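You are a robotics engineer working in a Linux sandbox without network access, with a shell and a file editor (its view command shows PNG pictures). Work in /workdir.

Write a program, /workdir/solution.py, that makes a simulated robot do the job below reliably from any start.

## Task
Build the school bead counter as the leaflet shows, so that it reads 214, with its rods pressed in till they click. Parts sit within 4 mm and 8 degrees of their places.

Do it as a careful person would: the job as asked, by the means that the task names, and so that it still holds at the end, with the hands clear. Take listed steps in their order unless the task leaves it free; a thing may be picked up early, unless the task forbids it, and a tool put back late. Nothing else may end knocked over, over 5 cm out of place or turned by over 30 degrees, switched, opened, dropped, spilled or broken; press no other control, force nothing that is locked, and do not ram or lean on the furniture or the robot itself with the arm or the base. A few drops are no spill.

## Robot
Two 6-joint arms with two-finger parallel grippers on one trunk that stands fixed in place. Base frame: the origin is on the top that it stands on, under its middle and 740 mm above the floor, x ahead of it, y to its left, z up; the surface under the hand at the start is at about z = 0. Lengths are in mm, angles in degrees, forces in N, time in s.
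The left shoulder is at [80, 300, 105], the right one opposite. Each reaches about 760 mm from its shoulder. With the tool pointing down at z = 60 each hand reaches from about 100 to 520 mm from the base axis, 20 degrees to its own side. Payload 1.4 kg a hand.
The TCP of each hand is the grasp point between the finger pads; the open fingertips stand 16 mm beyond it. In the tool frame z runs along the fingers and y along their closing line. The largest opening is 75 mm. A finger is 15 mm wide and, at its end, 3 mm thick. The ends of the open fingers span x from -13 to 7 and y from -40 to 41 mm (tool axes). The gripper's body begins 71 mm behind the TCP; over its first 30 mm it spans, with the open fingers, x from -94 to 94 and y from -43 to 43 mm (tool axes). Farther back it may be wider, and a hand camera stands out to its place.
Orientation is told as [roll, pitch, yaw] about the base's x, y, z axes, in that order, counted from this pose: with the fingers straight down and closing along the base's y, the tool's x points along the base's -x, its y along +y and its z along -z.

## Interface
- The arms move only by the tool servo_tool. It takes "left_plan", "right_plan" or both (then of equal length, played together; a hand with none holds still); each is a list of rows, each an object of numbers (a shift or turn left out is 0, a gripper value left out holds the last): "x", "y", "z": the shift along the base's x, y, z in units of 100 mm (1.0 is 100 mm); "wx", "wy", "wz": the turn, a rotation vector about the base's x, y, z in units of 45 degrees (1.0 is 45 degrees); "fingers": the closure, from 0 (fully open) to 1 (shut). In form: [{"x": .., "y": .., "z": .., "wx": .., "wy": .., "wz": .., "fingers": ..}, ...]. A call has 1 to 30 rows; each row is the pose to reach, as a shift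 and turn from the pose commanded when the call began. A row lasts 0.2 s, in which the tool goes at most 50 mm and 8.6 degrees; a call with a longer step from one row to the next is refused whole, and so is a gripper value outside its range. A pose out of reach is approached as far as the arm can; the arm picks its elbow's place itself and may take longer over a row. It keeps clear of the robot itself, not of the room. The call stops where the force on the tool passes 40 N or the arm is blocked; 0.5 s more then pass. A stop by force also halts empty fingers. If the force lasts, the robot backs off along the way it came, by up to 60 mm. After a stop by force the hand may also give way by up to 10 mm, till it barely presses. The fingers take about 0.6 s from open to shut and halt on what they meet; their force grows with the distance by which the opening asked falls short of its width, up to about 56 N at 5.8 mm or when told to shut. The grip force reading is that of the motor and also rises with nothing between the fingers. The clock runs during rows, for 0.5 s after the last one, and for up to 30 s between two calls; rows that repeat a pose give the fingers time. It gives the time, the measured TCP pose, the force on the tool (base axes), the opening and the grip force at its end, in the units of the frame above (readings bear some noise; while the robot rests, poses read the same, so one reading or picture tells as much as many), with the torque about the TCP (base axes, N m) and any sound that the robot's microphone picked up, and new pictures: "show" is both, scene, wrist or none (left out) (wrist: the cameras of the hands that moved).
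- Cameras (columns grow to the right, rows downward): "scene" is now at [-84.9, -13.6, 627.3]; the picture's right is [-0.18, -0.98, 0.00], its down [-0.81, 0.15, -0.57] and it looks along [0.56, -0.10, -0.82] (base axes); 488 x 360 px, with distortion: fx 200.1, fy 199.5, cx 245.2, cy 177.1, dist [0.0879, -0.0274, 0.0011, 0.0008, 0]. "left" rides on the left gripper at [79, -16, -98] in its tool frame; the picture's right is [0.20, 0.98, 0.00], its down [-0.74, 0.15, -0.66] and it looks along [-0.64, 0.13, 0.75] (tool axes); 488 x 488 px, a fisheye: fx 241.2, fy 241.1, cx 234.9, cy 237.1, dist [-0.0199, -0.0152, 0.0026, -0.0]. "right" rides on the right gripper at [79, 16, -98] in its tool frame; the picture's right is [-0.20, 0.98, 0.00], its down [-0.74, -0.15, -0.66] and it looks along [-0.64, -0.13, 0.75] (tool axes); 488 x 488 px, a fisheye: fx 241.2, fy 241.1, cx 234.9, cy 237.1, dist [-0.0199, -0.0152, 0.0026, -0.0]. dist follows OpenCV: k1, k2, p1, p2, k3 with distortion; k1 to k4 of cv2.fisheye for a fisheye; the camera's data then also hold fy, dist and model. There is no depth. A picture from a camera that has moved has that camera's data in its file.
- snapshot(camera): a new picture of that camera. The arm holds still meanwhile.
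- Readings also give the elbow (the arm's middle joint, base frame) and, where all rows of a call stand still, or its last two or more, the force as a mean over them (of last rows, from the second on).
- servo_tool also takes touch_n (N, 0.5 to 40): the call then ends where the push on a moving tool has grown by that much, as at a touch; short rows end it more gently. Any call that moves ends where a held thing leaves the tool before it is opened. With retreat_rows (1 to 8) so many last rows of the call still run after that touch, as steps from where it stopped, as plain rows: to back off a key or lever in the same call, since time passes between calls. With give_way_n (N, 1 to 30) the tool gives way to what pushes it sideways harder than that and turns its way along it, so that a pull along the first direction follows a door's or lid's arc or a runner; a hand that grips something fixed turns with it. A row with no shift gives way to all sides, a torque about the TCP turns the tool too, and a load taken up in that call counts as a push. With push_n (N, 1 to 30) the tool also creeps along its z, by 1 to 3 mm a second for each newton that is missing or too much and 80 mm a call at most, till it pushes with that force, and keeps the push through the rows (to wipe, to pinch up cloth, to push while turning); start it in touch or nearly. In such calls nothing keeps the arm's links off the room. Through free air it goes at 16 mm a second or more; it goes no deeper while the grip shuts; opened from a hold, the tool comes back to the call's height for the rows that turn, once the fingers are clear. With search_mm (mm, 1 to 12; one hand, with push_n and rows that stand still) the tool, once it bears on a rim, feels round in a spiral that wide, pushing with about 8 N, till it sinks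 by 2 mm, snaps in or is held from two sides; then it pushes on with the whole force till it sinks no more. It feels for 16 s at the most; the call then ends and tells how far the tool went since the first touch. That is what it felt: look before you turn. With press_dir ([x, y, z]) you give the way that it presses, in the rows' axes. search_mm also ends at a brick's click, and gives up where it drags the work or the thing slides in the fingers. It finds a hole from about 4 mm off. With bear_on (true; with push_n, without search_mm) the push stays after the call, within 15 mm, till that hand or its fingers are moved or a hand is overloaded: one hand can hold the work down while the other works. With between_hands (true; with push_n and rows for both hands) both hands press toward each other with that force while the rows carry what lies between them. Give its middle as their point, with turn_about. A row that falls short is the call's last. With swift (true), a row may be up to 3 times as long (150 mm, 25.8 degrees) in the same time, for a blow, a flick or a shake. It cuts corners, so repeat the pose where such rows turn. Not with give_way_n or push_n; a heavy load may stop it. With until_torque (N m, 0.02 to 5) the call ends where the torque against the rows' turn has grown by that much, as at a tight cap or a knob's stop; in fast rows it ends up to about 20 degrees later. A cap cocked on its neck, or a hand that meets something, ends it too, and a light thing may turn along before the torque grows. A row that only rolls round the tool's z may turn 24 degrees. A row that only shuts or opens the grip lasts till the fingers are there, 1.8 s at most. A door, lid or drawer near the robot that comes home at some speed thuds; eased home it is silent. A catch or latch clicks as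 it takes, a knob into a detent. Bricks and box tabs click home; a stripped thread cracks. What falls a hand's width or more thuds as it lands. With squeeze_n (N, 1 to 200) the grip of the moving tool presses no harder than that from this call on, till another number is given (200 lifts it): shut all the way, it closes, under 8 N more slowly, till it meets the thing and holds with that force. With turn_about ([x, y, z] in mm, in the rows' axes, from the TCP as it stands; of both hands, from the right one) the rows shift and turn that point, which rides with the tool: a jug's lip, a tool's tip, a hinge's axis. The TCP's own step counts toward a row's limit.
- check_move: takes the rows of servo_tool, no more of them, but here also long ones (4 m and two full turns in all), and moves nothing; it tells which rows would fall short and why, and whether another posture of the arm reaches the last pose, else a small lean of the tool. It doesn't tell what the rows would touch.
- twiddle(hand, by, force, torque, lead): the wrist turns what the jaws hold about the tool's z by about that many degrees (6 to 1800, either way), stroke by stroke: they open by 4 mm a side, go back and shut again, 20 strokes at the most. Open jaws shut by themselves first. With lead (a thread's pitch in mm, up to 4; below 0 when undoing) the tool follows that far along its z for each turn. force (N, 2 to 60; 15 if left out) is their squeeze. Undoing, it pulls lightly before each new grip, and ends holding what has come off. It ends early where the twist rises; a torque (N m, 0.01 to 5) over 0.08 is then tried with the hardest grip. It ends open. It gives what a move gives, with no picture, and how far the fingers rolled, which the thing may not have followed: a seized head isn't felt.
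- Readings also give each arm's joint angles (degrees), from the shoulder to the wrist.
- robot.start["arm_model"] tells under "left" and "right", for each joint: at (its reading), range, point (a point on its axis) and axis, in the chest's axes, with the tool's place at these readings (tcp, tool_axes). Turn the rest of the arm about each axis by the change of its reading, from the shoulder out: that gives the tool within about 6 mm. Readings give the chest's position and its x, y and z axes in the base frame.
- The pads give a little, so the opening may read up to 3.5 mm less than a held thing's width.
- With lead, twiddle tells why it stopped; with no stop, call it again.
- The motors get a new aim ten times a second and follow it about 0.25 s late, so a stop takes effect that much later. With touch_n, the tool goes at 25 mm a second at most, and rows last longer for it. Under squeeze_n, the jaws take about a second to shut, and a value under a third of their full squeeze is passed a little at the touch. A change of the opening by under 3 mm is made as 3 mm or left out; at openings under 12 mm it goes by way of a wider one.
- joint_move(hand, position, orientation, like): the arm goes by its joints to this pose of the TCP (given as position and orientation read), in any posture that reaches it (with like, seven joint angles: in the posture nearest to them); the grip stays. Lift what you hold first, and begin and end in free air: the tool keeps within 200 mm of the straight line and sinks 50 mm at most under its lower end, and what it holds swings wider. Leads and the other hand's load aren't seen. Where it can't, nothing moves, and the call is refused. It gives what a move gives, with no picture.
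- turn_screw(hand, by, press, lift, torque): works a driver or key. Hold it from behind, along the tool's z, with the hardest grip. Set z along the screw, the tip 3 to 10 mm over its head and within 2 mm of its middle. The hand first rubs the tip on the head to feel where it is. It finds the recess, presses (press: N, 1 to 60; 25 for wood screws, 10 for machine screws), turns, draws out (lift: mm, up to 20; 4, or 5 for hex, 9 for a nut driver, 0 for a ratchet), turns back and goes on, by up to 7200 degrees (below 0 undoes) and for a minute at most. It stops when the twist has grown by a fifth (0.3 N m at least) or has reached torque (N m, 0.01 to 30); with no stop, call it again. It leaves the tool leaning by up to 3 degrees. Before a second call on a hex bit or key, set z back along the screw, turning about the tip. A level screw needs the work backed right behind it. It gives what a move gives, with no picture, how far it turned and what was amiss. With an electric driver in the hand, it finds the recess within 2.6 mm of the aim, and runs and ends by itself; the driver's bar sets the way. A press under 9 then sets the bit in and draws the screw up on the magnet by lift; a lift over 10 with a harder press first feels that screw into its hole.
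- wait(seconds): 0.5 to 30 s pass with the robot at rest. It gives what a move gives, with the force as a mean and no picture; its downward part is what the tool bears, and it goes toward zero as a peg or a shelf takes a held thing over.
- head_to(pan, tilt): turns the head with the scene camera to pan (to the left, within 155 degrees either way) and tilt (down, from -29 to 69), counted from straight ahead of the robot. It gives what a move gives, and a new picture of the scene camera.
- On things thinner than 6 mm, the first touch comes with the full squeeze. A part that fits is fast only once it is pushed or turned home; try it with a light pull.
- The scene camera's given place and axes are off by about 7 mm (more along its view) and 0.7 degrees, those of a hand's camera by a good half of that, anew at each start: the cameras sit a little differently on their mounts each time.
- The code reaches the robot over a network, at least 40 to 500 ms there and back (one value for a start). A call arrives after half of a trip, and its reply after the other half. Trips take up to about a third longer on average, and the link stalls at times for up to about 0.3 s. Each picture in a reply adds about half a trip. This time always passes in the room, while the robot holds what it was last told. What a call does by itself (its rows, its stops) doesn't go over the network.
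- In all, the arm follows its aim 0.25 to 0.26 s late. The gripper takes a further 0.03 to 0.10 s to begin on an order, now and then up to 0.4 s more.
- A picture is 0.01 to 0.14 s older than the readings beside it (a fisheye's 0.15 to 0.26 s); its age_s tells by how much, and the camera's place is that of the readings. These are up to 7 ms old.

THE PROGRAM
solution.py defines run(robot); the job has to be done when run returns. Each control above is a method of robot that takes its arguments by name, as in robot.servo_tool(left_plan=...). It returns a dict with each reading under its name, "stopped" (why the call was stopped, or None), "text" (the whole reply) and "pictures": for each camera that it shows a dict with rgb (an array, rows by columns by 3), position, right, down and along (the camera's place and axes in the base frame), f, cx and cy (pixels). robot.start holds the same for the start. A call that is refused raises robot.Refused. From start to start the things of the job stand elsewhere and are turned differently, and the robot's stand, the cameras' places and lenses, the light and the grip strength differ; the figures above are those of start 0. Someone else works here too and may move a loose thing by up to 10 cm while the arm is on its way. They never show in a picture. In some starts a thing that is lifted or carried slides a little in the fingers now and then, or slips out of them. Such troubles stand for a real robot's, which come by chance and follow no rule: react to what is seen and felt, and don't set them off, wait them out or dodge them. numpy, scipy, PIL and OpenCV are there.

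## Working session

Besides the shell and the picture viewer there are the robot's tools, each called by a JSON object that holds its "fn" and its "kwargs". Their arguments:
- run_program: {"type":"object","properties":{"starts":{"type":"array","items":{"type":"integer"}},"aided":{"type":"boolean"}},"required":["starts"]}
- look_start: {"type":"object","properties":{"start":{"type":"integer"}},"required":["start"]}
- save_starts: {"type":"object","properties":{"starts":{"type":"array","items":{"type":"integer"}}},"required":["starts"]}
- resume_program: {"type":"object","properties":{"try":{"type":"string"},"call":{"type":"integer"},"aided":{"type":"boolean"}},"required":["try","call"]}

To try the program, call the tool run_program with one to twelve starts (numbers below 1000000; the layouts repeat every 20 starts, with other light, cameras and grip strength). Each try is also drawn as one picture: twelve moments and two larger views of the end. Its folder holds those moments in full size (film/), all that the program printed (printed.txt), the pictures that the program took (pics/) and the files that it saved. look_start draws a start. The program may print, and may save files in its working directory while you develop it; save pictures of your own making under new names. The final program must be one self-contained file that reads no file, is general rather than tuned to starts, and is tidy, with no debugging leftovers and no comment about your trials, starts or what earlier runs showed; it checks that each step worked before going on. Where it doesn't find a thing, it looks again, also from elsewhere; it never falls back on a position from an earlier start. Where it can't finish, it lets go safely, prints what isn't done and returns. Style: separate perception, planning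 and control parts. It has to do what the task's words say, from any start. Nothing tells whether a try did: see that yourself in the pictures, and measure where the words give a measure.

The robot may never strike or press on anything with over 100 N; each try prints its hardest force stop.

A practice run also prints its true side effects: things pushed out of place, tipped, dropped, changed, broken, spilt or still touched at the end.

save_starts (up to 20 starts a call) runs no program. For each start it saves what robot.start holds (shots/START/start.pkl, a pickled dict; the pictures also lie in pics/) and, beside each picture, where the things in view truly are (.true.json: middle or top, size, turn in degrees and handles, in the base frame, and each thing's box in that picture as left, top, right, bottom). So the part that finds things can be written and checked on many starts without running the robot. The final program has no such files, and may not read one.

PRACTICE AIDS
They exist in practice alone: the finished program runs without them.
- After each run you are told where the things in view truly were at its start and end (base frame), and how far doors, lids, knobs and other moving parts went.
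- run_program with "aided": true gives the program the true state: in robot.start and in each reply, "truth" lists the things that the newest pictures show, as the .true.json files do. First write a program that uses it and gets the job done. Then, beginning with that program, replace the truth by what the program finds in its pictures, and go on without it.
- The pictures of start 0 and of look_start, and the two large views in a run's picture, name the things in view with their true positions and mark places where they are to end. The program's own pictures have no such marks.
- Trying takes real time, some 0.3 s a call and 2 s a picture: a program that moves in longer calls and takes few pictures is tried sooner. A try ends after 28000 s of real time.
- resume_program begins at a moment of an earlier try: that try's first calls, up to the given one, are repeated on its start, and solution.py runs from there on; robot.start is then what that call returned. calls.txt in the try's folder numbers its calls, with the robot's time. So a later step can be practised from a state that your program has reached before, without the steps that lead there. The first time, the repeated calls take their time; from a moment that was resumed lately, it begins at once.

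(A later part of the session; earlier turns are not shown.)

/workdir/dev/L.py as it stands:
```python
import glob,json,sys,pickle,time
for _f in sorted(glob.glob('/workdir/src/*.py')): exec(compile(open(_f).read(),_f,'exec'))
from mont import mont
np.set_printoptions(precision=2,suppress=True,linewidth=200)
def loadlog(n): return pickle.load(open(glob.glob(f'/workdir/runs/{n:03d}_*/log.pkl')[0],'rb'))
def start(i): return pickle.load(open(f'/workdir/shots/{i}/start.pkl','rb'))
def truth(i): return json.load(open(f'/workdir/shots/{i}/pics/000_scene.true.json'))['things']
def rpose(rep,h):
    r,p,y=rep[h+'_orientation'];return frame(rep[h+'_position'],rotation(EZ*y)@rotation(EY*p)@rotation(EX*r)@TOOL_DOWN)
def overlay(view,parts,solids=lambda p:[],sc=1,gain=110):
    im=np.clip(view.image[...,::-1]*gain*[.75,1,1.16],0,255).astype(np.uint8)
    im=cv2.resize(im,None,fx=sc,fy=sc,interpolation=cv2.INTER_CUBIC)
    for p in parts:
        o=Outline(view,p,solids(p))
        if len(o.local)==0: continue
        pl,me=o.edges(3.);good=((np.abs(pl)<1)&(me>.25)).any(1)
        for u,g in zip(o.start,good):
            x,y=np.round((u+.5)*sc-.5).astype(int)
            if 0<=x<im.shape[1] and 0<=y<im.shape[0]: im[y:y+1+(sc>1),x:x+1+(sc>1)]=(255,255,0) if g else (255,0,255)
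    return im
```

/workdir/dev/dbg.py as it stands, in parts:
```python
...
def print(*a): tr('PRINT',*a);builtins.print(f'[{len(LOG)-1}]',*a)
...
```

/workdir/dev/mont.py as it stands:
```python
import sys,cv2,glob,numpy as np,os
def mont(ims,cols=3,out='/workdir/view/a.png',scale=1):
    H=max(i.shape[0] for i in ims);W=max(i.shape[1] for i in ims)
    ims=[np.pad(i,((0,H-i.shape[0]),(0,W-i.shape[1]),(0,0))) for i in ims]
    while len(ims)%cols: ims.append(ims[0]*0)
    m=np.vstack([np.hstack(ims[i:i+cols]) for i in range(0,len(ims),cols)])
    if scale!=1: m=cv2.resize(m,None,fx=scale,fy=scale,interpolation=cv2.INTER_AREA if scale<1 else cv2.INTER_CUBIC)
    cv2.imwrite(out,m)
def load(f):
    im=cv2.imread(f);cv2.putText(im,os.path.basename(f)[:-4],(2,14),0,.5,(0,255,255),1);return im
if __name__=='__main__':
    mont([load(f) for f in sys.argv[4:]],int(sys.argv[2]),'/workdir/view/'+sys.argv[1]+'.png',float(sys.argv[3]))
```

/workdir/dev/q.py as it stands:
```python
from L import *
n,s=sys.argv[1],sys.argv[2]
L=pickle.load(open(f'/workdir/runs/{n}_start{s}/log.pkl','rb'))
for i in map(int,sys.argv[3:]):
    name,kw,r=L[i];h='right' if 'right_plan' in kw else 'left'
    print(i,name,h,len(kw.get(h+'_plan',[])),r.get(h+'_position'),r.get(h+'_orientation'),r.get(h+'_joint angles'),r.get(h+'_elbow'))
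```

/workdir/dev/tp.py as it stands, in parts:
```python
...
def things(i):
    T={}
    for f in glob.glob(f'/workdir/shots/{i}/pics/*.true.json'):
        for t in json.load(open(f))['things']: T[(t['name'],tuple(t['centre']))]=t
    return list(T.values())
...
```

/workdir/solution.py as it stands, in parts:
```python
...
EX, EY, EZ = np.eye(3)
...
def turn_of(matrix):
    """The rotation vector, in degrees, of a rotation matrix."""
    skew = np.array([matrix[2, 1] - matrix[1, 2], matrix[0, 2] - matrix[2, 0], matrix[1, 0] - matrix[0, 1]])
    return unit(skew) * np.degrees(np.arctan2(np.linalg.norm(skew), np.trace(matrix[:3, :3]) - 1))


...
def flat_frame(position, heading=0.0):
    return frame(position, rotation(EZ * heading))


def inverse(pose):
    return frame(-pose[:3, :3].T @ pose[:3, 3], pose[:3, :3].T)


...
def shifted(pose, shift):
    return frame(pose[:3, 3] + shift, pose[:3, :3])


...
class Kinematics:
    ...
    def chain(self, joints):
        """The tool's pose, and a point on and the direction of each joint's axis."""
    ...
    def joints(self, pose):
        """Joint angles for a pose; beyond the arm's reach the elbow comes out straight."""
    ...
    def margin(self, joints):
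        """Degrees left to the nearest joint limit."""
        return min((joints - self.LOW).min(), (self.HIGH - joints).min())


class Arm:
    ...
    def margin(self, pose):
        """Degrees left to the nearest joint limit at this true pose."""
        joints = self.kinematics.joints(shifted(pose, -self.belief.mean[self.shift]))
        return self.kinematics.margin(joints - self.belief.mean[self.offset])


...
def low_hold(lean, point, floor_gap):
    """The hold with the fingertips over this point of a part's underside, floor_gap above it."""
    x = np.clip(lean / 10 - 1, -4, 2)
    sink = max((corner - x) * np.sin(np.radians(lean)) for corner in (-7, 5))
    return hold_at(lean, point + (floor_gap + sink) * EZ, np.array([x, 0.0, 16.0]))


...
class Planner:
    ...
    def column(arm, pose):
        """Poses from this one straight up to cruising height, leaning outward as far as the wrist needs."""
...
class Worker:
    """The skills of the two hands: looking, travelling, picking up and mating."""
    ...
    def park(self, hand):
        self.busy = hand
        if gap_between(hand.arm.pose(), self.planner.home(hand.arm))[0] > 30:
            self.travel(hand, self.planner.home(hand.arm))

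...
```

```bash
cd /workdir && python3 dev/q.py 009 12 151 152 154 163 243 244 246 255 256; python3 dev/q.py 008 14 392 413; python3 dev/q.py 009 3 126 132 133; sed -n '/^\[14[5-9] /,/^\[152 /p' runs/009_start12/trace.txt | cut -c1-120 | head; sed -n '/^\[2[34][0-9] /p' runs/009_start12/trace.txt | cut -c1-120 | head -12; grep -E "^\[(12[0-9]|13[0-6]) " runs/009_start3/trace.txt | grep -v "TEXT.*reach" | cut -c1-120;  python3 dev/q.py 009 3 4
```

```text
151 servo_tool right 22 [302.8, 134.9, 212.0] [18.0, -27.9, -10.2] [63.0, 39.8, 0.0, 32.7, 80.6, 109.6, 63.9] [146.1, -132.2, 308.0]
152 servo_tool right 8 [302.3, 138.7, 85.4] [0.9, -22.0, -2.7] [63.2, 54.0, 0.0, 33.9, 81.9, 109.6, 63.9] [164.9, -91.1, 259.8]
154 servo_tool right 4 [302.2, 138.6, 42.4] [-0.8, -21.1, -1.4] [63.1, 53.7, 0.0, 44.3, 73.3, 109.3, 63.2] [165.0, -92.1, 261.0]
163 servo_tool right 11 [303.9, 136.8, 206.3] [16.6, -27.6, -9.1] [62.9, 42.8, 0.0, 28.3, 83.2, 109.5, 63.4] [151.1, -121.9, 299.3]
243 servo_tool right 18 [307.0, 226.2, 210.9] [-9.4, -48.5, 94.8] [62.1, 44.5, 0.0, 33.7, 54.4, 74.9, -21.8] [155.9, -118.9, 292.9]
244 servo_tool right 8 [307.0, 230.7, 88.2] [-1.1, -37.1, 90.1] [62.3, 55.4, 0.0, 36.1, 54.2, 74.7, -22.7] [170.0, -90.1, 255.1]
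246 servo_tool right 5 [303.1, 229.3, 43.5] [0.0, -34.1, 89.0] [62.9, 56.7, 0.0, 42.7, 49.3, 75.7, -22.1] [169.9, -86.0, 249.9]
255 servo_tool right 11 [305.0, 222.1, 183.5] [-7.0, -46.6, 94.1] [61.8, 42.6, 0.0, 42.2, 50.5, 73.6, -22.5] [154.0, -125.1, 299.0]
256 servo_tool right 20 [247.7, -151.1, 209.8] [0.2, -34.9, 49.6] [34.7, -25.7, 0.0, 108.6, 63.3, 81.3, -12.4] [-18.1, -353.9, 343.0]
392 servo_tool right 1 [273.0, -129.6, 196.4] [4.8, -31.0, 0.7] [43.3, -15.2, 0.0, 103.5, 64.8, 106.6, 37.3] [24.0, -334.1, 359.8]
413 servo_tool right 7 [271.0, -134.2, 184.4] [5.5, -31.5, 0.4] [42.7, -17.6, 0.0, 108.2, 61.4, 106.2, 36.6] [16.0, -340.9, 357.0]
126 servo_tool right 2 [142.1, 213.5, 30.3] [0.4, -34.0, 153.2] [74.8, 59.2, 0.0, 38.6, 75.0, 56.7, -76.4] [124.9, -62.0, 240.1]
132 servo_tool right 1 [142.1, 213.8, 29.9] [0.1, -34.1, 153.4] [74.8, 58.7, 0.0, 39.6, 74.1, 56.7, -76.4] [124.0, -63.0, 242.2]
133 servo_tool right 1 [142.4, 214.9, 30.0] [0.0, -34.0, 153.3] [74.8, 59.0, 0.0, 39.0, 74.3, 56.8, -76.2] [124.0, -62.2, 241.0]
[145 231s] push 0 rest [-0.2  1.   1.4] F [ 0.2  0.3 -0.8] w 32.9
[146 233s] TEXT ["right hand out of reach, approached as far as the arm can: row 6 (row 6: the arm would meet the robot'
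[146 233s] push 0 rest [0.8 1.4 5.5] F [-0.9  0.7  0.3] w 32.9
[150 236s] look B99 rt99 H99 RL95 r83 r99 r99 G99 | B [ 188.1 -161.8   15. ] e[-1.9  6.2  0. ] | R [ 132.4 -184.1   49.5
[150 236s] == threading a yellow bead
[150 236s] PICK yellow bead r [295. 146.  23.] L20 d-63 m20 o 50
[152 244s] TEXT ['the right upper arm leant on something, up to 7 N']
[231 357s] look B99 bt99 rt99 H99 RL99 r!20 r86 r85 Y90 G*96 | B [ 187.8 -161.5   15. ] e[-3.2  6.5  0. ] | G [ 242.4 -1
[234 360s] look B99 bt99 rt83 H99 RL99 r80 r93 Y87 G*93 | B [ 187.6 -161.3   15. ] e[-3.4  6.7  0. ] | G [ 244.8 -140.3 
[237 364s] push 0 rest [-0.2  0.3  0.1] F [-0.4 -0.2  0. ] w 32.5
[238 365s] push 0 rest [-0.6  0.6  0. ] F [ 0.2 -0.4  0.2] w 32.5
[242 369s] look B99 bt99 rt95 H99 RL92 r!7 r84 r84 Y90 | B [ 187.8 -161.1   15. ] e[-3.2  6.9  0. ] | G [ 243.6 -139.   
[242 369s] == threading a green bead
[242 369s] PICK green bead r [303. 237.  18.] L35 d25 m19 o 50
[244 377s] TEXT ['the right upper arm leant on something, up to 16 N']
[244 377s] lag 14.7 2.0 [-0.2  2.3 14.5] F [0.8 2.2 0.5]
[245 377s] look bt99 G83 | G [300.  244.3   6.5] e[-1.  10.3 -0.5] sense 2.0
[246 379s] TEXT ['the right upper arm leant on something, up to 23 N']
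[247 380s] TEXT ['the right upper arm leant on something, up to 18 N']
[123 196s] lag 9.8 1.5 [1.5 5.1 8.2] F [0.6 2.1 0.9]
[125 197s] look bt99 R86 Y73 G99 G72 | R [126.  224.3   6.5] e[ 9.   3.3 -0.5] sense -5.0
[132 205s] unsettled [-1.5 -1.6 -4.7] 0.9 F [ 1.  -1.1  1.9]
[133 206s] TEXT ['the left upper arm leant on something, up to 7 N']
[133 206s] grasped 31.9 [ 3.   0.  18.3] [-32.9  -0.  -46.9]
[133 206s] stance r [299. -54. 183.] L35 d-3 m35
[134 210s] lag 13.6 1.6 [ -6.3  -0.9 -12.1] F [1.7 3.3 1.7]
[136 214s] look B99 bt99 r95 r90 R*!40 R*85 R99 Y88 G99 G99 G98 | B [244.3 -45.5  15. ] e[10.3  1.5  0. ] | R [306.  -45
[136 214s] stance r [297. -61. 181.] L51 d13 m54
4 snapshot left 0 None None None None
```

```bash
cd /workdir/dev && cat > x.py <<'E'
from tp import *
for i in range(20):
    T=things(i)
    print(i,[(t['name'][0],t['centre'][:2]) for t in T if t['name'].endswith('d bead') or t['name'].endswith('w bead') or t['name'].endswith('n bead') if t['centre'][0]<165 or t['centre'][1]>270], [(t['centre'][:2],t['yaw']) for t in T if t['name']=='bead counter base'])
s=start(16);print(s['arm_model']['left']['point'][0],s['chest position'])
for i in range(20): print(np.round(start(i)['chest position'],1),end=' ')
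E
python3 x.py; python3 mont.py a 2 1.5 ../shots/16/pics/000_scene.png ../shots/9/pics/000_scene.png
```

```text
0 [('r', [119.0, 154.0])] [([239.0, -201.0], -23.0)]
1 [] [([291.0, -162.0], -124.0)]
2 [('r', [228.0, 276.0])] [([191.0, -39.0], 133.0)]
3 [('r', [117.0, 221.0]), ('g', [194.0, 332.0])] [([234.0, -47.0], 178.0)]
4 [] [([279.0, -137.0], -175.0)]
5 [] [([287.0, -128.0], 34.0)]
6 [('y', [129.0, 237.0])] [([231.0, -130.0], 103.0)]
7 [] [([267.0, -155.0], 138.0)]
8 [] [([212.0, -121.0], 172.0)]
9 [('r', [120.0, 227.0]), ('g', [248.0, 277.0])] [([242.0, -103.0], -36.0)]
10 [('r', [131.0, 47.0])] [([246.0, -182.0], -4.0)]
11 [] [([247.0, -127.0], 83.0)]
12 [] [([190.0, -168.0], 22.0)]
13 [] [([285.0, -204.0], 41.0)]
14 [] [([282.0, -141.0], -87.0)]
15 [] [([240.0, -86.0], 173.0)]
16 [('r', [121.0, 163.0]), ('g', [151.0, 287.0])] [([246.0, -85.0], -32.0)]
17 [] [([244.0, -149.0], 29.0)]
18 [] [([236.0, -130.0], -36.0)]
19 [('r', [120.0, 193.0]), ('g', [168.0, 283.0])] [([190.0, -97.0], -136.0)]
[60.0, 300.0, -40.9] [-0.1, 0.0, 105.1]
[  0.1  -0.  104.9] [ -0.1   0.1 105. ] [ -0.   -0.1 105. ] [ -0.    0.1 104.9] [ -0.1  -0.  105.1] [ -0.    0.  104.9] [  0.   -0.  104.9] [ -0.    0.  104.9] [ -0.1  -0.1 105. ] [ -0.1   0.1 104.8] [ -0.   -0.1 104.9] [ -0.1   0.  105.1] [  0.2   0.2 105.1] [ -0.  -0. 105.] [ -0.1  -0.1 105. ] [ -0.    0.  105.1] [ -0.1   0.  105.1] [ -0.    0.1 105. ] [  0.    0.  104.9] [  0.    0.  104.9] 
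```

View /workdir/view/a.png

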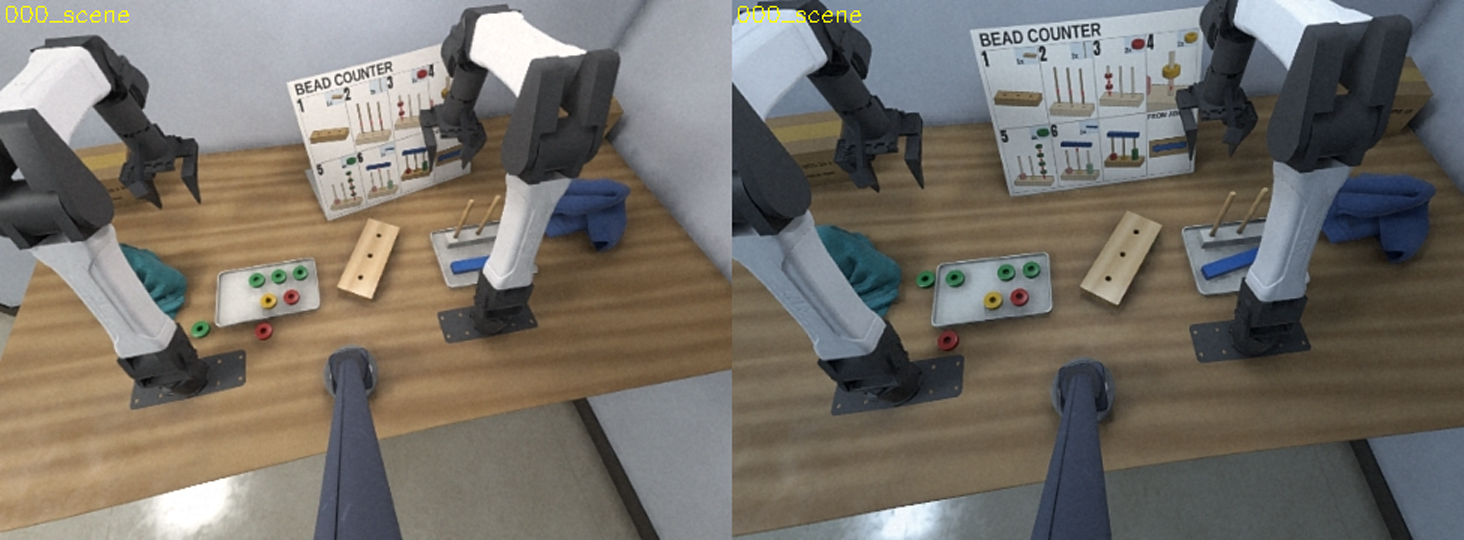

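```bash
cd /workdir && cat > dev/e6.py <<'E'

import pickle
def run(robot):
    w=Worker(robot);right,left=w.hands
    for h in w.hands: w.park(h)
    out=[];n=0
    for h in w.hands:
        arm=h.arm
        for b in [(117,221),(129,237),(151,287),(168,283),(120,193)]:
            for lean in (-40,-25,-10,5,20,35,50,60):
                for head in range(0,360,15):
                    P=flat_frame([*b,6.5],head)@inverse(low_hold(lean,-6.5*EZ,2.5))
                    if arm.margin(P)<2: continue
                    col=w.planner.column(arm,P)
                    qa,qb=arm.kinematics.joints(h.aim),arm.kinematics.joints(col[-1])
                    path=[arm.kinematics.chain(q)[0] for q in np.linspace(qa,qb,7)[1:]]+col[-2:2:-2]
                    path+=[shifted(P,z*EZ) for z in (40,25,12,0,-8)]
                    rows=[dict(zip(("x","y","z","wx","wy","wz"),np.r_[(s[:3,3]-h.aim[:3,3])/100,turn_of(s[:3,:3]@h.aim[:3,:3].T)/45].tolist())) for s in path]
                    try:
                        r=robot.check_move(**{h.side+'_plan':rows});t=r['text']
                        if n<2: print({k:v for k,v in r.items()})
                    except robot.Refused as e: t='REFUSED '+str(e)
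                    n+=1;out.append((h.side,b,lean,head,len(rows),P,t))
    pickle.dump(out,open('map.pkl','wb'));print(n)
E
cat src/*.py dev/e6.py > solution.py
```

```text
(no output)
```

{"fn": "run_program", "kwargs": {"starts": [9], "aided": true}}

```text
start 9: the program ran to its end; ended at 66 s after 735 calls; force stops 0; side effects: none; picture: runs/010_start9/film.png
truly, at the start (base frame, mm): bead counter base middle [242.0, -103.0, 15.0], turned -36.0 degrees; red bead middle [120.0, 227.0, 7.0], turned 55.0 degrees; red bead middle [185.0, 102.0, 11.0], turned -90.0 degrees; yellow bead middle [185.0, 150.0, 11.0], turned -90.0 degrees; green bead middle [241.0, 222.0, 11.0], turned -90.0 degrees; green bead middle [248.0, 277.0, 7.0], turned 137.0 degrees; green bead middle [241.0, 126.0, 11.0], turned -90.0 degrees; green bead middle [241.0, 78.0, 11.0], turned -90.0 degrees; blue top rail middle [207.0, -334.0, 13.0], turned -77.0 degrees; wooden counter rod middle [263.0, -285.0, 81.0], turned -90.0 degrees; wooden counter rod middle [263.0, -340.0, 81.0], turned -90.0 degrees; wooden counter rod middle [263.0, -395.0, 81.0], turned -90.0 degrees; teal t-shirt middle [277.0, 419.0, 37.0], its own corners (two of the hem, then the upper outer ends) [[277.0, 339.0, 2.0], [266.0, 413.0, 1.0], [371.0, 468.0, 1.0], [194.0, 365.0, 1.0]], the middle of its top edge [291.0, 503.0, 5.0], 19% lying open; white rod tray middle [223.0, -340.0, 15.0], turned -90.0 degrees; bead counter leaflet middle [540.0, -88.0, 133.0], turned -88.0 degrees; white bead tray middle [213.0, 150.0, 7.0], turned -90.0 degrees
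truly, at the end (base frame, mm): bead counter base middle [242.0, -103.0, 15.0], turned -36.0 degrees; red bead middle [120.0, 227.0, 7.0], turned 55.0 degrees; red bead middle [185.0, 102.0, 11.0], turned -90.0 degrees; yellow bead middle [185.0, 150.0, 11.0], turned -90.0 degrees; green bead middle [241.0, 222.0, 11.0], turned -90.0 degrees; green bead middle [248.0, 277.0, 7.0], turned 137.0 degrees; green bead middle [241.0, 126.0, 11.0], turned -90.0 degrees; green bead middle [241.0, 78.0, 11.0], turned -90.0 degrees; blue top rail middle [207.0, -334.0, 13.0], turned -77.0 degrees; wooden counter rod middle [263.0, -285.0, 81.0], turned -90.0 degrees; wooden counter rod middle [263.0, -340.0, 81.0], turned -90.0 degrees; wooden counter rod middle [263.0, -395.0, 81.0], turned -90.0 degrees; teal t-shirt middle [277.0, 419.0, 37.0], its own corners (two of the hem, then the upper outer ends) [[277.0, 339.0, 2.0], [266.0, 413.0, 1.0], [371.0, 468.0, 1.0], [194.0, 365.0, 1.0]], the middle of its top edge [291.0, 503.0, 5.0], 19% lying open; blue shorts middle [282.0, -609.0, 32.0], its own corners (two of the hem, then the upper outer ends) [[246.0, -648.0, 1.0], [362.0, -622.0, 1.0], [316.0, -574.0, 4.0], [284.0, -551.0, 1.0]], the middle of its top edge [311.0, -505.0, 20.0], 23% lying open; white rod tray middle [223.0, -340.0, 15.0], turned -90.0 degrees; sealed plug carton middle [578.0, 525.0, 45.0], turned -84.0 degrees
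0, 30.0]}, {'name': 'red bead', 'centre': [120.0, 227.0, 7.0], 'size': [34.0, 34.0, 13.0], 'yaw': 55.0, 'tilt': 0, 'foot_top_z': [0.0, 13.0]}, {'name': 'red bead', 'centre': [185.0, 102.0, 11.0], 'size': [34.0, 34.0, 13.0], 'yaw': -90.0, 'tilt': 0, 'foot_top_z': [4.0, 17.0]}, {'name': 'yellow bead', 'centre': [185.0, 150.0, 11.0], 'size': [34.0, 34.0, 13.0], 'yaw': -90.0, 'tilt': 0, 'foot_top_z': [4.0, 17.0]}, {'name': 'green bead', 'centre': [241.0, 222.0, 11.0], 'size': [34.0, 34.0, 13.0], 'yaw': -90.0, 'tilt': 0, 'foot_top_z': [4.0, 17.0]}, {'name': 'green bead', 'centre': [248.0, 277.0, 7.0], 'size': [34.0, 34.0, 13.0], 'yaw': 137.0, 'tilt': 0, 'foot_top_z': [0.0, 13.0]}, {'name': 'green bead', 'centre': [241.0, 126.0, 11.0], 'size': [34.0, 34.0, 13.0], 'yaw': -90.0, 'tilt': 0, 'foot_top_z': [4.0, 17.0]}, {'name': 'green bead', 'centre': [241.0, 78.0, 11.0], 'size': [34.0, 34.0, 13.0], 'yaw': -90.0, 'tilt': 0, 'foot_top_z': [4.0, 17.0]}, {'name': 'blue top rail', 'centre': [207.0, -334.0, 13.0], 'size': [165.0, 26.0, 18.0], 'yaw': -77.0, 'tilt': 0, 'foot_top_z': [4.0, 22.0]}, {'name': 'wooden counter rod', 'centre': [263.0, -285.0, 81.0], 'size': [10.0, 10.0, 150.0], 'yaw': -90.0, 'tilt': 0, 'foot_top_z': [6.0, 156.0]}, {'name': 'wooden counter rod', 'centre': [263.0, -340.0, 81.0], 'size': [10.0, 10.0, 150.0], 'yaw': -90.0, 'tilt': 0, 'foot_top_z': [6.0, 156.0]}, {'name': 'wooden counter rod', 'centre': [263.0, -395.0, 81.0], 'size': [10.0, 10.0, 150.0], 'yaw': -90.0, 'tilt': 0, 'foot_top_z': [6.0, 156.0]}, {'name': 'teal t-shirt', 'centre': [277.0, 419.0, 37.0], 'corners': [[193.0, 464.0, 4.0], [173.0, 348.0, 5.0], [299.0, 340.0, 8.0], [383.0, 472.0, 6.0]], 'top_z': 124.0, 'own_corners': [[277.0, 339.0, 2.0], [266.0, 413.0, 1.0], [371.0, 468.0, 1.0], [194.0, 365.0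, 1.0]], 'lies_open': 0.19, 'neck': [291.0, 503.0, 5.0]}, {'name': 'blue shorts', 'centre': [282.0, -609.0, 32.0], 'corners': [[361.0, -519.0, 3.0], [225.0, -521.0, 5.0], [211.0, -685.0, 15.0], [387.0, -658.0, 13.0]], 'top_z': 115.0, 'own_corners': [[246.0, -648.0, 1.0], [362.0, -622.0, 1.0], [316.0, -574.0, 4.0], [284.0, -551.0, 1.0]], 'lies_open': 0.23, 'neck': [311.0, -505.0, 20.0]}, {'name': 'white rod tray', 'centre': [223.0, -340.0, 15.0], 'size': [210.0, 155.0, 30.0], 'yaw': -90.0, 'tilt': 0, 'foot_top_z': [0.0, 30.0]}, {'name': 'sealed plug carton', 'centre': [578.0, 525.0, 45.0], 'size': [170.0, 120.0, 90.0], 'yaw': -84.0, 'tilt': 0, 'foot_top_z': [0.0, 90.0]}], 'pictures': {}}
731
```

```bash
cd /workdir && head -c 900 runs/010_start9/printed.txt; echo; python3 - <<'E'
import pickle,re,collections
M=pickle.load(open('/workdir/runs/010_start9/map.pkl','rb'))
c=collections.Counter(re.sub(r'[-\d.]+','N',m[-1])[:330] for m in M)
for k,v in c.most_common(5): print(v,repr(k))
E
```

```text
{'stopped': None, 'text': 'right hand would fall short: row 5, 6, 7, 8, 9, 10, 11, 12, 13, 14, 15 (row 5: joint 4 at its end (1 is at the shoulder); short by 177.0 mm and 307.0 degrees; no clear posture reaches the last pose from here)', 'right hand would fall short': 'row 5, 6, 7, 8, 9, 10, 11, 12, 13, 14, 15 (row 5: joint 4 at its end (1 is at the shoulder); short by 177.0 mm and 307.0 degrees; no clear posture reaches the last pose from here)', 'truth': [{'name': 'bead counter base', 'centre': [242.0, -103.0, 15.0], 'size': [200.0, 80.0, 30.0], 'yaw': -36.0, 'tilt': 0, 'foot_top_z': [0.0, 30.0]}, {'name': 'red bead', 'centre': [120.0, 227.0, 7.0], 'size': [34.0, 34.0, 13.0], 'yaw': 55.0, 'tilt': 0, 'foot_top_z': [0.0, 13.0]}, {'name': 'red bead', 'centre': [185.0, 102.0, 11.0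], 'size': [34.0, 34.0, 13.0], 'yaw': -90.0, 'tilt': 0, 'foot_top_z': [4.0, 17.0]}, {'name': 'yellow bead', 'ce
129 "left hand would fall short: row N, N, N, N, N, N, N (row N: the arm would meet the robot's body; short by N mm and N degrees; no clear posture reaches the last pose from here)"
81 'every row is in reach'
69 "left hand would fall short: row N, N, N, N, N, N, N, N (row N: the arm would meet the robot's body; short by N mm and N degrees; no clear posture reaches the last pose from here)"
53 'right hand would fall short: row N, N, N, N, N, N, N, N, N, N (row N: the arm would meet the other arm; short by N mm and N degrees; no clear posture reaches the last pose from here)'
46 "left hand would fall short: row N, N, N, N, N, N, N (row N: the arm would meet the robot's body; short by N mm and N degrees; no clear posture reaches the last pose from here; it does with the tool turned by [N, N, N] degrees about the base axes)"
```

```bash
cd /workdir && cat > dev/x.py <<'E'
import pickle,re,collections,numpy as np
M=pickle.load(open('/workdir/runs/010_start9/map.pkl','rb'))
G=collections.defaultdict(dict)
for side,b,lean,head,n,P,t in M:
    if 'every row' in t: c='OK'
    else:
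        rows=[int(x) for x in re.search(r'row ([\d, ]+) \(',t)[1].split(',')]
        k=n-rows[0]  # 0 -> last row
        why='b' if 'body' in t else 'o' if 'other arm' in t else 'j' if 'joint' in t else 's'
        c=why+(str(k) if k<9 else '+')
    G[side,b][lean,head]=c
for (side,b),g in G.items():
    print(side,b,'    ',' '.join('%3d'%h for h in range(0,360,15)))
    for lean in (-40,-25,-10,5,20,35,50,60):
        row=[g.get((lean,h),'.') for h in range(0,360,15)]
        if any(r!='.' for r in row): print('%20d '%lean,' '.join('%3s'%r for r in row))
E
python3 dev/x.py
```

```text
right (117, 221)        0  15  30  45  60  75  90 105 120 135 150 165 180 195 210 225 240 255 270 285 300 315 330 345
                 -40    .   .   .   .   .   .   .   .   .   .   .   .   .  j+   .   .   .   .   .   .   .   .  OK   .
                 -25    .   .   .   .   .   .   .   .   .   .   .   .   .  j+   .   .   .   .   .   .   .   .  OK   .
                 -10    .   .   .   .   .   .   .   .   .   .   .   .   .  j+   .   .   .   .   .   .   .   .  o+   .
                  20    .   .  o+  o+  o+  o+  o+  o+  o+  o+   .   .   .   .   .   .   .   .   .   .   .   .   .   .
                  35    .  o+  o+  o+  o+  o+  o+  b4  b4  b4  j+   .   .   .   .   .   .   .   .   .   .   .   .   .
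                  50    .  o+  o+  o+  o+  b4  b4  b4  b4  b4  j+   .   .   .   .   .   .   .   .   .   .   .   .   .
                  60    .  o+  o+  o+  b4  b4  b4  b4  b4  b4  j+   .   .   .   .   .   .   .   .   .   .   .   .   .
right (129, 237)        0  15  30  45  60  75  90 105 120 135 150 165 180 195 210 225 240 255 270 285 300 315 330 345
                 -40    .   .   .   .   .   .   .   .   .   .   .   .   .  j+   .   .   .   .   .   .   .   .  OK   .
                 -25    .   .   .   .   .   .   .   .   .   .   .   .   .  j+   .   .   .   .   .   .   .   .  OK   .
                  20    .   .   .  o+  o+  o+  o+  o+  o+   .   .   .   .   .   .   .   .   .   .   .   .   .   .   .
                  35    .  o+  o+  o+  o+  o+  o+  b4  b4  b4  j+   .   .   .   .   .   .   .   .   .   .   .   .   .
                  50    .  o+  o+  o+  o+  o+  b4  b4  b4  b4  s+   .   .   .   .   .   .   .   .   .   .   .   .   .
                  60    .  o+  o+  o+  o+  b4  b4  b4  b4  b4  j+   .   .   .   .   .   .   .   .   .   .   .   .   .
right (151, 287)        0  15  30  45  60  75  90 105 120 135 150 165 180 195 210 225 240 255 270 285 300 315 330 345
                  35    .   .   .  o+  o+  o+  o+  o+  o+   .   .   .   .   .   .   .   .   .   .   .   .   .   .   .
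                  50    .   .  o+  o+  o+  o+  o+  o+  o5  OK   .   .   .   .   .   .   .   .   .   .   .   .   .   .
                  60    .   .  o+  o+  o+  o+  o+  o6  o5  OK   .   .   .   .   .   .   .   .   .   .   .   .   .   .
right (168, 283)        0  15  30  45  60  75  90 105 120 135 150 165 180 195 210 225 240 255 270 285 300 315 330 345
                  35    .   .   .  o+  o+  o8  o+  o+  o4   .   .   .   .   .   .   .   .   .   .   .   .   .   .   .
                  50    .   .  o+  o+  o+  o+  o4  o1  OK  OK   .   .   .   .   .   .   .   .   .   .   .   .   .   .
                  60    .   .  o+  o+  o+  o5  o2  OK  OK  OK   .   .   .   .   .   .   .   .   .   .   .   .   .   .
right (120, 193)        0  15  30  45  60  75  90 105 120 135 150 165 180 195 210 225 240 255 270 285 300 315 330 345
                 -40    .   .   .   .   .   .   .   .   .   .   .   .  j+  j+   .   .   .   .   .   .   .   .  OK  OK
                 -25    .   .   .   .   .   .   .   .   .   .   .   .  j+  j+   .   .   .   .   .   .   .   .  OK  OK
                 -10    .   .   .   .   .   .   .   .   .   .   .   .  j+  j+   .   .   .   .   .   .   .   .  OK  OK
                   5   j4  j4   .   .   .   .   .   .   .   .  j+  j+  j+  j+   .   .   .   .   .   .   .   .  j4  j4
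                  20   o7  o7  o8  o+  o+  o+  o8  b3  b2  o2  j+  j+   .   .   .   .   .   .   .   .   .   .   .   .
                  35   o8  o+  o8  o+  b4  b4  b4  b2  OK  OK  j+  j+   .   .   .   .   .   .   .   .   .   .   .   .
                  50   j4  o7  b4  b4  b4  b4  b4  OK  OK  OK  j+  j+   .   .   .   .   .   .   .   .   .   .   .   .
                  60    .  b4  b4  b4  b4  b4  b4  OK  OK  OK  j+   .   .   .   .   .   .   .   .   .   .   .   .   .
left (117, 221)        0  15  30  45  60  75  90 105 120 135 150 165 180 195 210 225 240 255 270 285 300 315 330 345
                 -40   OK  b6  b6  b6  b7  b7  b6  b7  b7   .   .   .  b7  b6  b6  b6  b5  b5  b5  b4  b5  b4  OK  OK
                 -25   b6  b6  b6  b6  b6  b7  b6  b7   .   .   .  b6  j7  b6  b6  b6  b6  b6  b4  b4  b4  b4  OK  OK
                 -10   b6  b7  b7  b7  b6  b6  b6   .   .   .  j6  j7  j7  b6  j7  b7  b7  b6  b4  b5  b5  b4  b1  OK
                   5   b6  b6  b7  b7  b7  b6   .   .   .   .   .   .  j7  j7  j7  b7  b6  b6  b4  b5  b5  b5  b2  b4
                  20   b6  b7  b6  b6   .   .   .   .   .   .   .   .   .   .  b6  b6  b7  b6  b5  b5  b6  b5  b4  b5
                  35   b6  b5   .   .   .   .   .   .   .   .   .   .   .   .   .   .  b6  b6  b6  b6  b6  b5  b5  b6
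left (129, 237)        0  15  30  45  60  75  90 105 120 135 150 165 180 195 210 225 240 255 270 285 300 315 330 345
                 -40   OK  b6  b6  b6  b6  b7  b7  b7  b7  b8   .   .  b7  b7  b6  b6  b6  b6  b5  b5  b4  b4  OK  OK
                 -25   b6  b6  b6  b6  b6  b7  b6  b6  b7   .   .  b7  b6  b7  b6  b6  b6  b6  b6  b4  b4  b4  b1  OK
                 -10   b6  b7  b7  b7  b6  b6  b7  b6   .   .   .  j6  j7  b6  b6  b7  b7  b7  b6  b4  b5  b5  b4  b0
                   5   b6  b6  b7  b7  b7  b6   .   .   .   .   .   .   .  b6  j7  b7  b7  b6  b6  b5  b5  b5  b4  b1
                  20   b6  b7  b6  b6  b5   .   .   .   .   .   .   .   .   .   .  b6  b6  b7  b6  b5  b5  b6  b5  b5
                  35   b6  b6   .   .   .   .   .   .   .   .   .   .   .   .   .   .   .  b6  b5  b6  b6  b6  b5  b6
left (151, 287)        0  15  30  45  60  75  90 105 120 135 150 165 180 195 210 225 240 255 270 285 300 315 330 345
                 -40   OK  OK  OK  b6  b6  b6  b6  b7  b7  b6  b7   .   .  b7  b7  b7  b7  b6  b6  b6  b1  OK  OK  OK
                 -25   b2  OK  b6  b6  b6  b6  b6  b7  b7  b6  b7   .   .  b7  b6  b7  b6  b6  b6  b6  b6  b4  b4  b4
                 -10   b4  b1  b6  b7  b7  b7  b6  b6  b7  b6  b6   .   .  b6  b6  b6  b6  b6  b7  b7  b7  b6  b5  b5
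                   5   b5  b3  b6  b6  b8  b7  b7  b6  b6   .   .   .   .   .   .  b6  b6  b7  b7  b7  b6  b6  b5  b5
                  20   b5  b4  b5  b6  b6  b6  b5   .   .   .   .   .   .   .   .   .   .  b6  b6  b7  b6  b5  b5  b6
                  35   b5  b5  b6  b6  b6   .   .   .   .   .   .   .   .   .   .   .   .   .   .  b6  b6  b6  b5  b6
left (168, 283)        0  15  30  45  60  75  90 105 120 135 150 165 180 195 210 225 240 255 270 285 300 315 330 345
                 -40   OK  OK  OK  OK  OK  OK  b6  b6  b7  b7  b7   .   .  b7  b7  b7  b6  b6  b0  OK  OK  OK  OK  OK
                 -25   OK  OK  OK  OK  OK  b5  b6  b6  b6  b7  b6   .   .  b6  b7  b6  b6  b6  b5  OK  b0  b1  b1  b1
                 -10   b3  OK  OK  OK  b5  b5  b6  b7  b6  b6   .   .   .   .  b6  b6  b7  b6  b5  b4  OK  b4  b4  b4
                   5   b4  b2  OK  b5  b6  b6  b5  b6   .   .   .   .   .   .   .  b6  b6  b5  b6  b5  b4  b4  b5  b5
                  20   b5  b3  b4  b5  b5  b6  b6   .   .   .   .   .   .   .   .   .   .  b6  b6  b6  b5  b4  b5  b6
                  35   b5  b4  b5  b6  b6   .   .   .   .   .   .   .   .   .   .   .   .   .   .  b6  b6  b5  b6  b6
                  50    .  b6   .   .   .   .   .   .   .   .   .   .   .   .   .   .   .   .   .   .   .   .  b6   .
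left (120, 193)        0  15  30  45  60  75  90 105 120 135 150 165 180 195 210 225 240 255 270 285 300 315 330 345
                 -40   OK  b4  b4  b5  b6  b7  b7  b7   .   .   .  j7  b6  j6  j6  b6  b4  b4  b4  b4  OK  OK  OK  OK
                 -25   OK  b4  b4  b5  b7  b6  b7  b6   .  j6  j7  j7  j7  j7  j7  b4  b4  b4  b4  b4  OK  OK  OK  OK
                 -10   OK  b4  b4  b4  b5  b7   .   .   .   .   .  j8  j7  j7  j8  b5  b4  b4  b4  b4  b3  OK  OK  OK
                   5   b4  b4  b4  b5  b5   .   .   .   .   .   .   .  j8  j+  j+  b4  b4  b4  b4  b5  b5  b3  OK  OK
                  20   b4  b4  b4  b4   .   .   .   .   .   .   .   .   .  j7  j7  b4  b4  b4  b5  b5  b5  b4  OK  b4
                  35   b5  b6   .   .   .   .   .   .   .   .   .   .   .   .   .  b6  b5  b4  b6  b6  b6  b5  b4  b4
                  50    .   .   .   .   .   .   .   .   .   .   .   .   .   .   .   .   .  b5  b6  b7   .  b7  b6  b5
```

```bash
cd /workdir && cat > dev/x.py <<'E'
import pickle,numpy as np,sys
for s in (3,8,7,12):
    L=pickle.load(open(f'/workdir/runs/009_start{s}/log.pkl','rb'));last=None;n=0
    for i,(name,kw,r) in enumerate(L):
        if name!='snapshot' or not r.get('truth'): continue
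        T=r['truth'];b=[t for t in T if t['name']=='bead counter base'];rods=[t for t in T if 'counter rod' in t['name'] and abs(t['centre'][2]-85)<2]
        if not b or len(rods)<3: continue
        cur=(b[0]['centre'][:2],b[0]['yaw'],[(t['centre'][:2],t['tilt'],t['size'][0]) for t in rods])
        if cur!=last and n<9: print(s,i,cur);n+=1
        last=cur
E
python3 dev/x.py | sed 's/\.0//g'
```

```text
3 87 ([234, -47], 178, [([174, -45], 0, 10), ([234, -47], 0, 10), ([294, -50], 1, 10)])
3 115 ([234, -47], 178, [([174, -45], 0, 10), ([234, -47], 0, 10), ([294, -50], 0, 10)])
3 172 ([234, -47], 178, [([174, -45], 0, 10), ([234, -46], 1, 10), ([294, -50], 0, 10)])
3 184 ([234, -47], 178, [([174, -45], 0, 10), ([235, -46], 1, 10), ([294, -50], 0, 10)])
3 194 ([234, -47], 178, [([174, -45], 0, 10), ([234, -46], 1, 10), ([294, -50], 0, 10)])
3 230 ([234, -47], 178, [([174, -45], 0, 10), ([234, -46], 1, 10), ([294, -49], 0, 10)])
3 260 ([234, -47], 178, [([174, -45], 0, 10), ([233, -47], 1, 10), ([294, -49], 0, 10)])
3 286 ([234, -47], 178, [([175, -45], 1, 10), ([233, -47], 1, 10), ([294, -49], 0, 10)])
3 365 ([234, -47], 178, [([175, -45], 1, 10), ([233, -47], 0, 10), ([294, -49], 0, 10)])
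8 85 ([212, -121], 172, [([152, -112], 0, 10), ([212, -121], 0, 10), ([272, -129], 0, 10)])
8 119 ([212, -121], 172, [([152, -112], 0, 10), ([212, -121], 0, 10), ([271, -129], 0, 10)])
8 145 ([212, -121], 172, [([152, -112], 0, 10), ([212, -121], 0, 10), ([270, -129], 1, 10)])
8 169 ([212, -121], 172, [([152, -112], 0, 10), ([211, -121], 1, 10), ([270, -129], 1, 10)])
8 190 ([212, -121], 172, [([153, -112], 1, 10), ([211, -121], 1, 10), ([270, -129], 1, 10)])
8 214 ([212, -121], 172, [([153, -113], 1, 10), ([211, -121], 1, 10), ([270, -129], 1, 10)])
8 242 ([212, -121], 172, [([152, -113], 1, 10), ([211, -121], 1, 10), ([270, -129], 1, 10)])
8 272 ([212, -121], 172, [([152, -112], 1, 10), ([211, -121], 0, 10), ([270, -129], 1, 10)])
8 295 ([212, -121], 172, [([151, -113], 1, 10), ([211, -121], 1, 10), ([270, -129], 1, 10)])
7 109 ([267, -155], 138, [([223, -114], 0, 10), ([267, -155], 0, 10), ([311, -195], 0, 10)])
7 132 ([267, -155], 138, [([223, -114], 0, 10), ([267, -155], 0, 10), ([311, -196], 1, 10)])
7 156 ([267, -155], 138, [([223, -114], 0, 10), ([267, -155], 0, 10), ([312, -196], 1, 10)])
7 178 ([267, -155], 138, [([223, -114], 0, 10), ([267, -155], 1, 10), ([312, -196], 1, 10)])
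7 227 ([267, -155], 138, [([223, -115], 1, 10), ([267, -155], 1, 10), ([312, -196], 1, 10)])
7 251 ([267, -155], 138, [([224, -115], 1, 10), ([267, -155], 0, 10), ([312, -196], 1, 10)])
7 300 ([267, -155], 138, [([223, -114], 0, 10), ([267, -154], 0, 10), ([311, -195], 0, 10)])
12 97 ([190, -168], 22, [([246, -146], 0, 10), ([191, -168], 0, 10), ([135, -190], 0, 10)])
12 126 ([190, -168], 22, [([246, -146], 0, 10), ([191, -168], 0, 10), ([135, -191], 0, 10)])
12 153 ([190, -168], 22, [([246, -146], 0, 10), ([191, -168], 0, 10), ([139, -190], 4, 10)])
12 157 ([190, -168], 22, [([246, -146], 0, 10), ([191, -168], 0, 10), ([138, -191], 3, 10)])
12 165 ([191, -168], 22, [([246, -146], 0, 10), ([191, -168], 0, 10), ([136, -191], 1, 10)])
12 176 ([191, -168], 22, [([246, -146], 0, 10), ([191, -168], 1, 10), ([136, -191], 1, 10)])
12 245 ([191, -168], 22, [([246, -146], 0, 10), ([191, -168], 1, 10), ([141, -189], 6, 10)])
12 249 ([191, -168], 22, [([246, -146], 0, 10), ([191, -168], 1, 10), ([142, -189], 6, 10)])
12 257 ([195, -168], 22, [([250, -145], 0, 10), ([195, -168], 0, 10), ([141, -191], 1, 10)])
```

```bash
cd /workdir && for s in 009_start13 009_start12; do echo $s; awk '/== threading a red/{exit} {print}' runs/$s/trace.txt | grep -o "^\[[0-9]* \|sense.*\|==.*" | tr -d '\n' | sed 's/sense//g; s/\.0//g' | cut -c1-600; echo; done; for d in runs/009* runs/008*; do awk '/== reading/{f=1} /== threading/{exit} /sense/{l=$NF; if(f) n++} END{printf "%s/%d ", l, n}' $d/trace.txt; done; echo; sed -n 8,12p runs/009_start7/trace.txt | cut -c1-200; R=runs/009_start13; ls $R/o08* $R/o09* $R/o10*
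```

```text
009_start13
[0 == finding the parts[0 [4 [4  0[7 [7  0[7 == pressing in a rod[8 [10  0[10 [13  0[15  0[17 [17 [20  0[22  0[29 [30 [31 [31 [35  0[35 == pressing in a rod[35 [38  0[40  0[47 [47 [50  0[53  0[58 [59 [59 [63  0[63 == pressing in a rod[63 [66  0[68  0[71 [71 [74  0[77  0[81 [82 [82 [86  0[86 == reading the labels[88  0[90  0[90 [94  0[97  0[97 [101  0[103  0[103 [106  0[109  1

009_start12
[0 == finding the parts[0 [4 [4  1[7 [7  1[7 == pressing in a rod[8 [10  1[10 [13  1[13 [15 [18  1[20  1[23 [23 [26  1[28  1[32 [33 [33 [35  1[38 [39 [39 [43  1[43 == pressing in a rod[43 [46  1[48  1[50 [50 [53  1[60  1[67 [68 [69 [69 [73  1[73 == pressing in a rod[73 [76  1[78  1[80 [80 [84  1[87  1[92 [93 [93 [97  1[97 == reading the labels[99  1[103  2

-4.0/2 3.0/2 2.0/2 1.0/8 5.0/0 -5.0/0 -4.0/2 4.0/0 3.0/0 4.0/0 3.0/0 -9.0/0 -3.0/0 -3.0/2 -9.0/0 
[8 22s] overview [('B', [263.0, -151.0]), ('bt', [261.0, 104.0]), ('rt', [260.0, -383.0]), ('RL', [262.0, -372.0]), ('R', [176.0, 110.0]), ('R', [232.0, 56.0]), ('Y', [232.0, 103.0]), ('G', [221.0, 23
[10 34s] look B99 rt88 H50 r47 r46 r!39 H95 r79 r73 r77 RL99 | rt [ 256.8 -387.7    6.5] e[-9.2  3.3 -8.5] sense 1.0
[10 34s] PRINT pressing in a rod: the rods aren't to be seen
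[12 36s] overview [('B', [261.0, -153.0]), ('bt', [261.0, 103.0]), ('rt', [257.0, -388.0]), ('RL', [260.0, -380.0]), ('R', [176.0, 110.0]), ('R', [231.0, 55.0]), ('Y', [232.0, 102.0]), ('G', [222.0, 2
[14 39s] look B99 rt91 H45 r!41 r47 r!39 H95 r81 r82 r67 H99 RL99 r91 r89 r77 | rt [ 257.7 -387.9    6.5] e[-8.3  3.1 -8.5] sense 1.0
runs/009_start13/o086.jpg
runs/009_start13/o088.jpg
runs/009_start13/o090.jpg
runs/009_start13/o094.jpg
runs/009_start13/o097.jpg
runs/009_start13/o101.jpg
runs/009_start13/o103.jpg
runs/009_start13/o106.jpg
runs/009_start13/o109.jpg
```

```bash
cd /workdir && R=runs/009_start13; python3 dev/mont.py a 3 0.5 $R/o004.jpg $R/o007.jpg $R/o088.jpg $R/o090.jpg $R/o109.jpg runs/009_start12/o099.jpg
```

```text
(no output)
```

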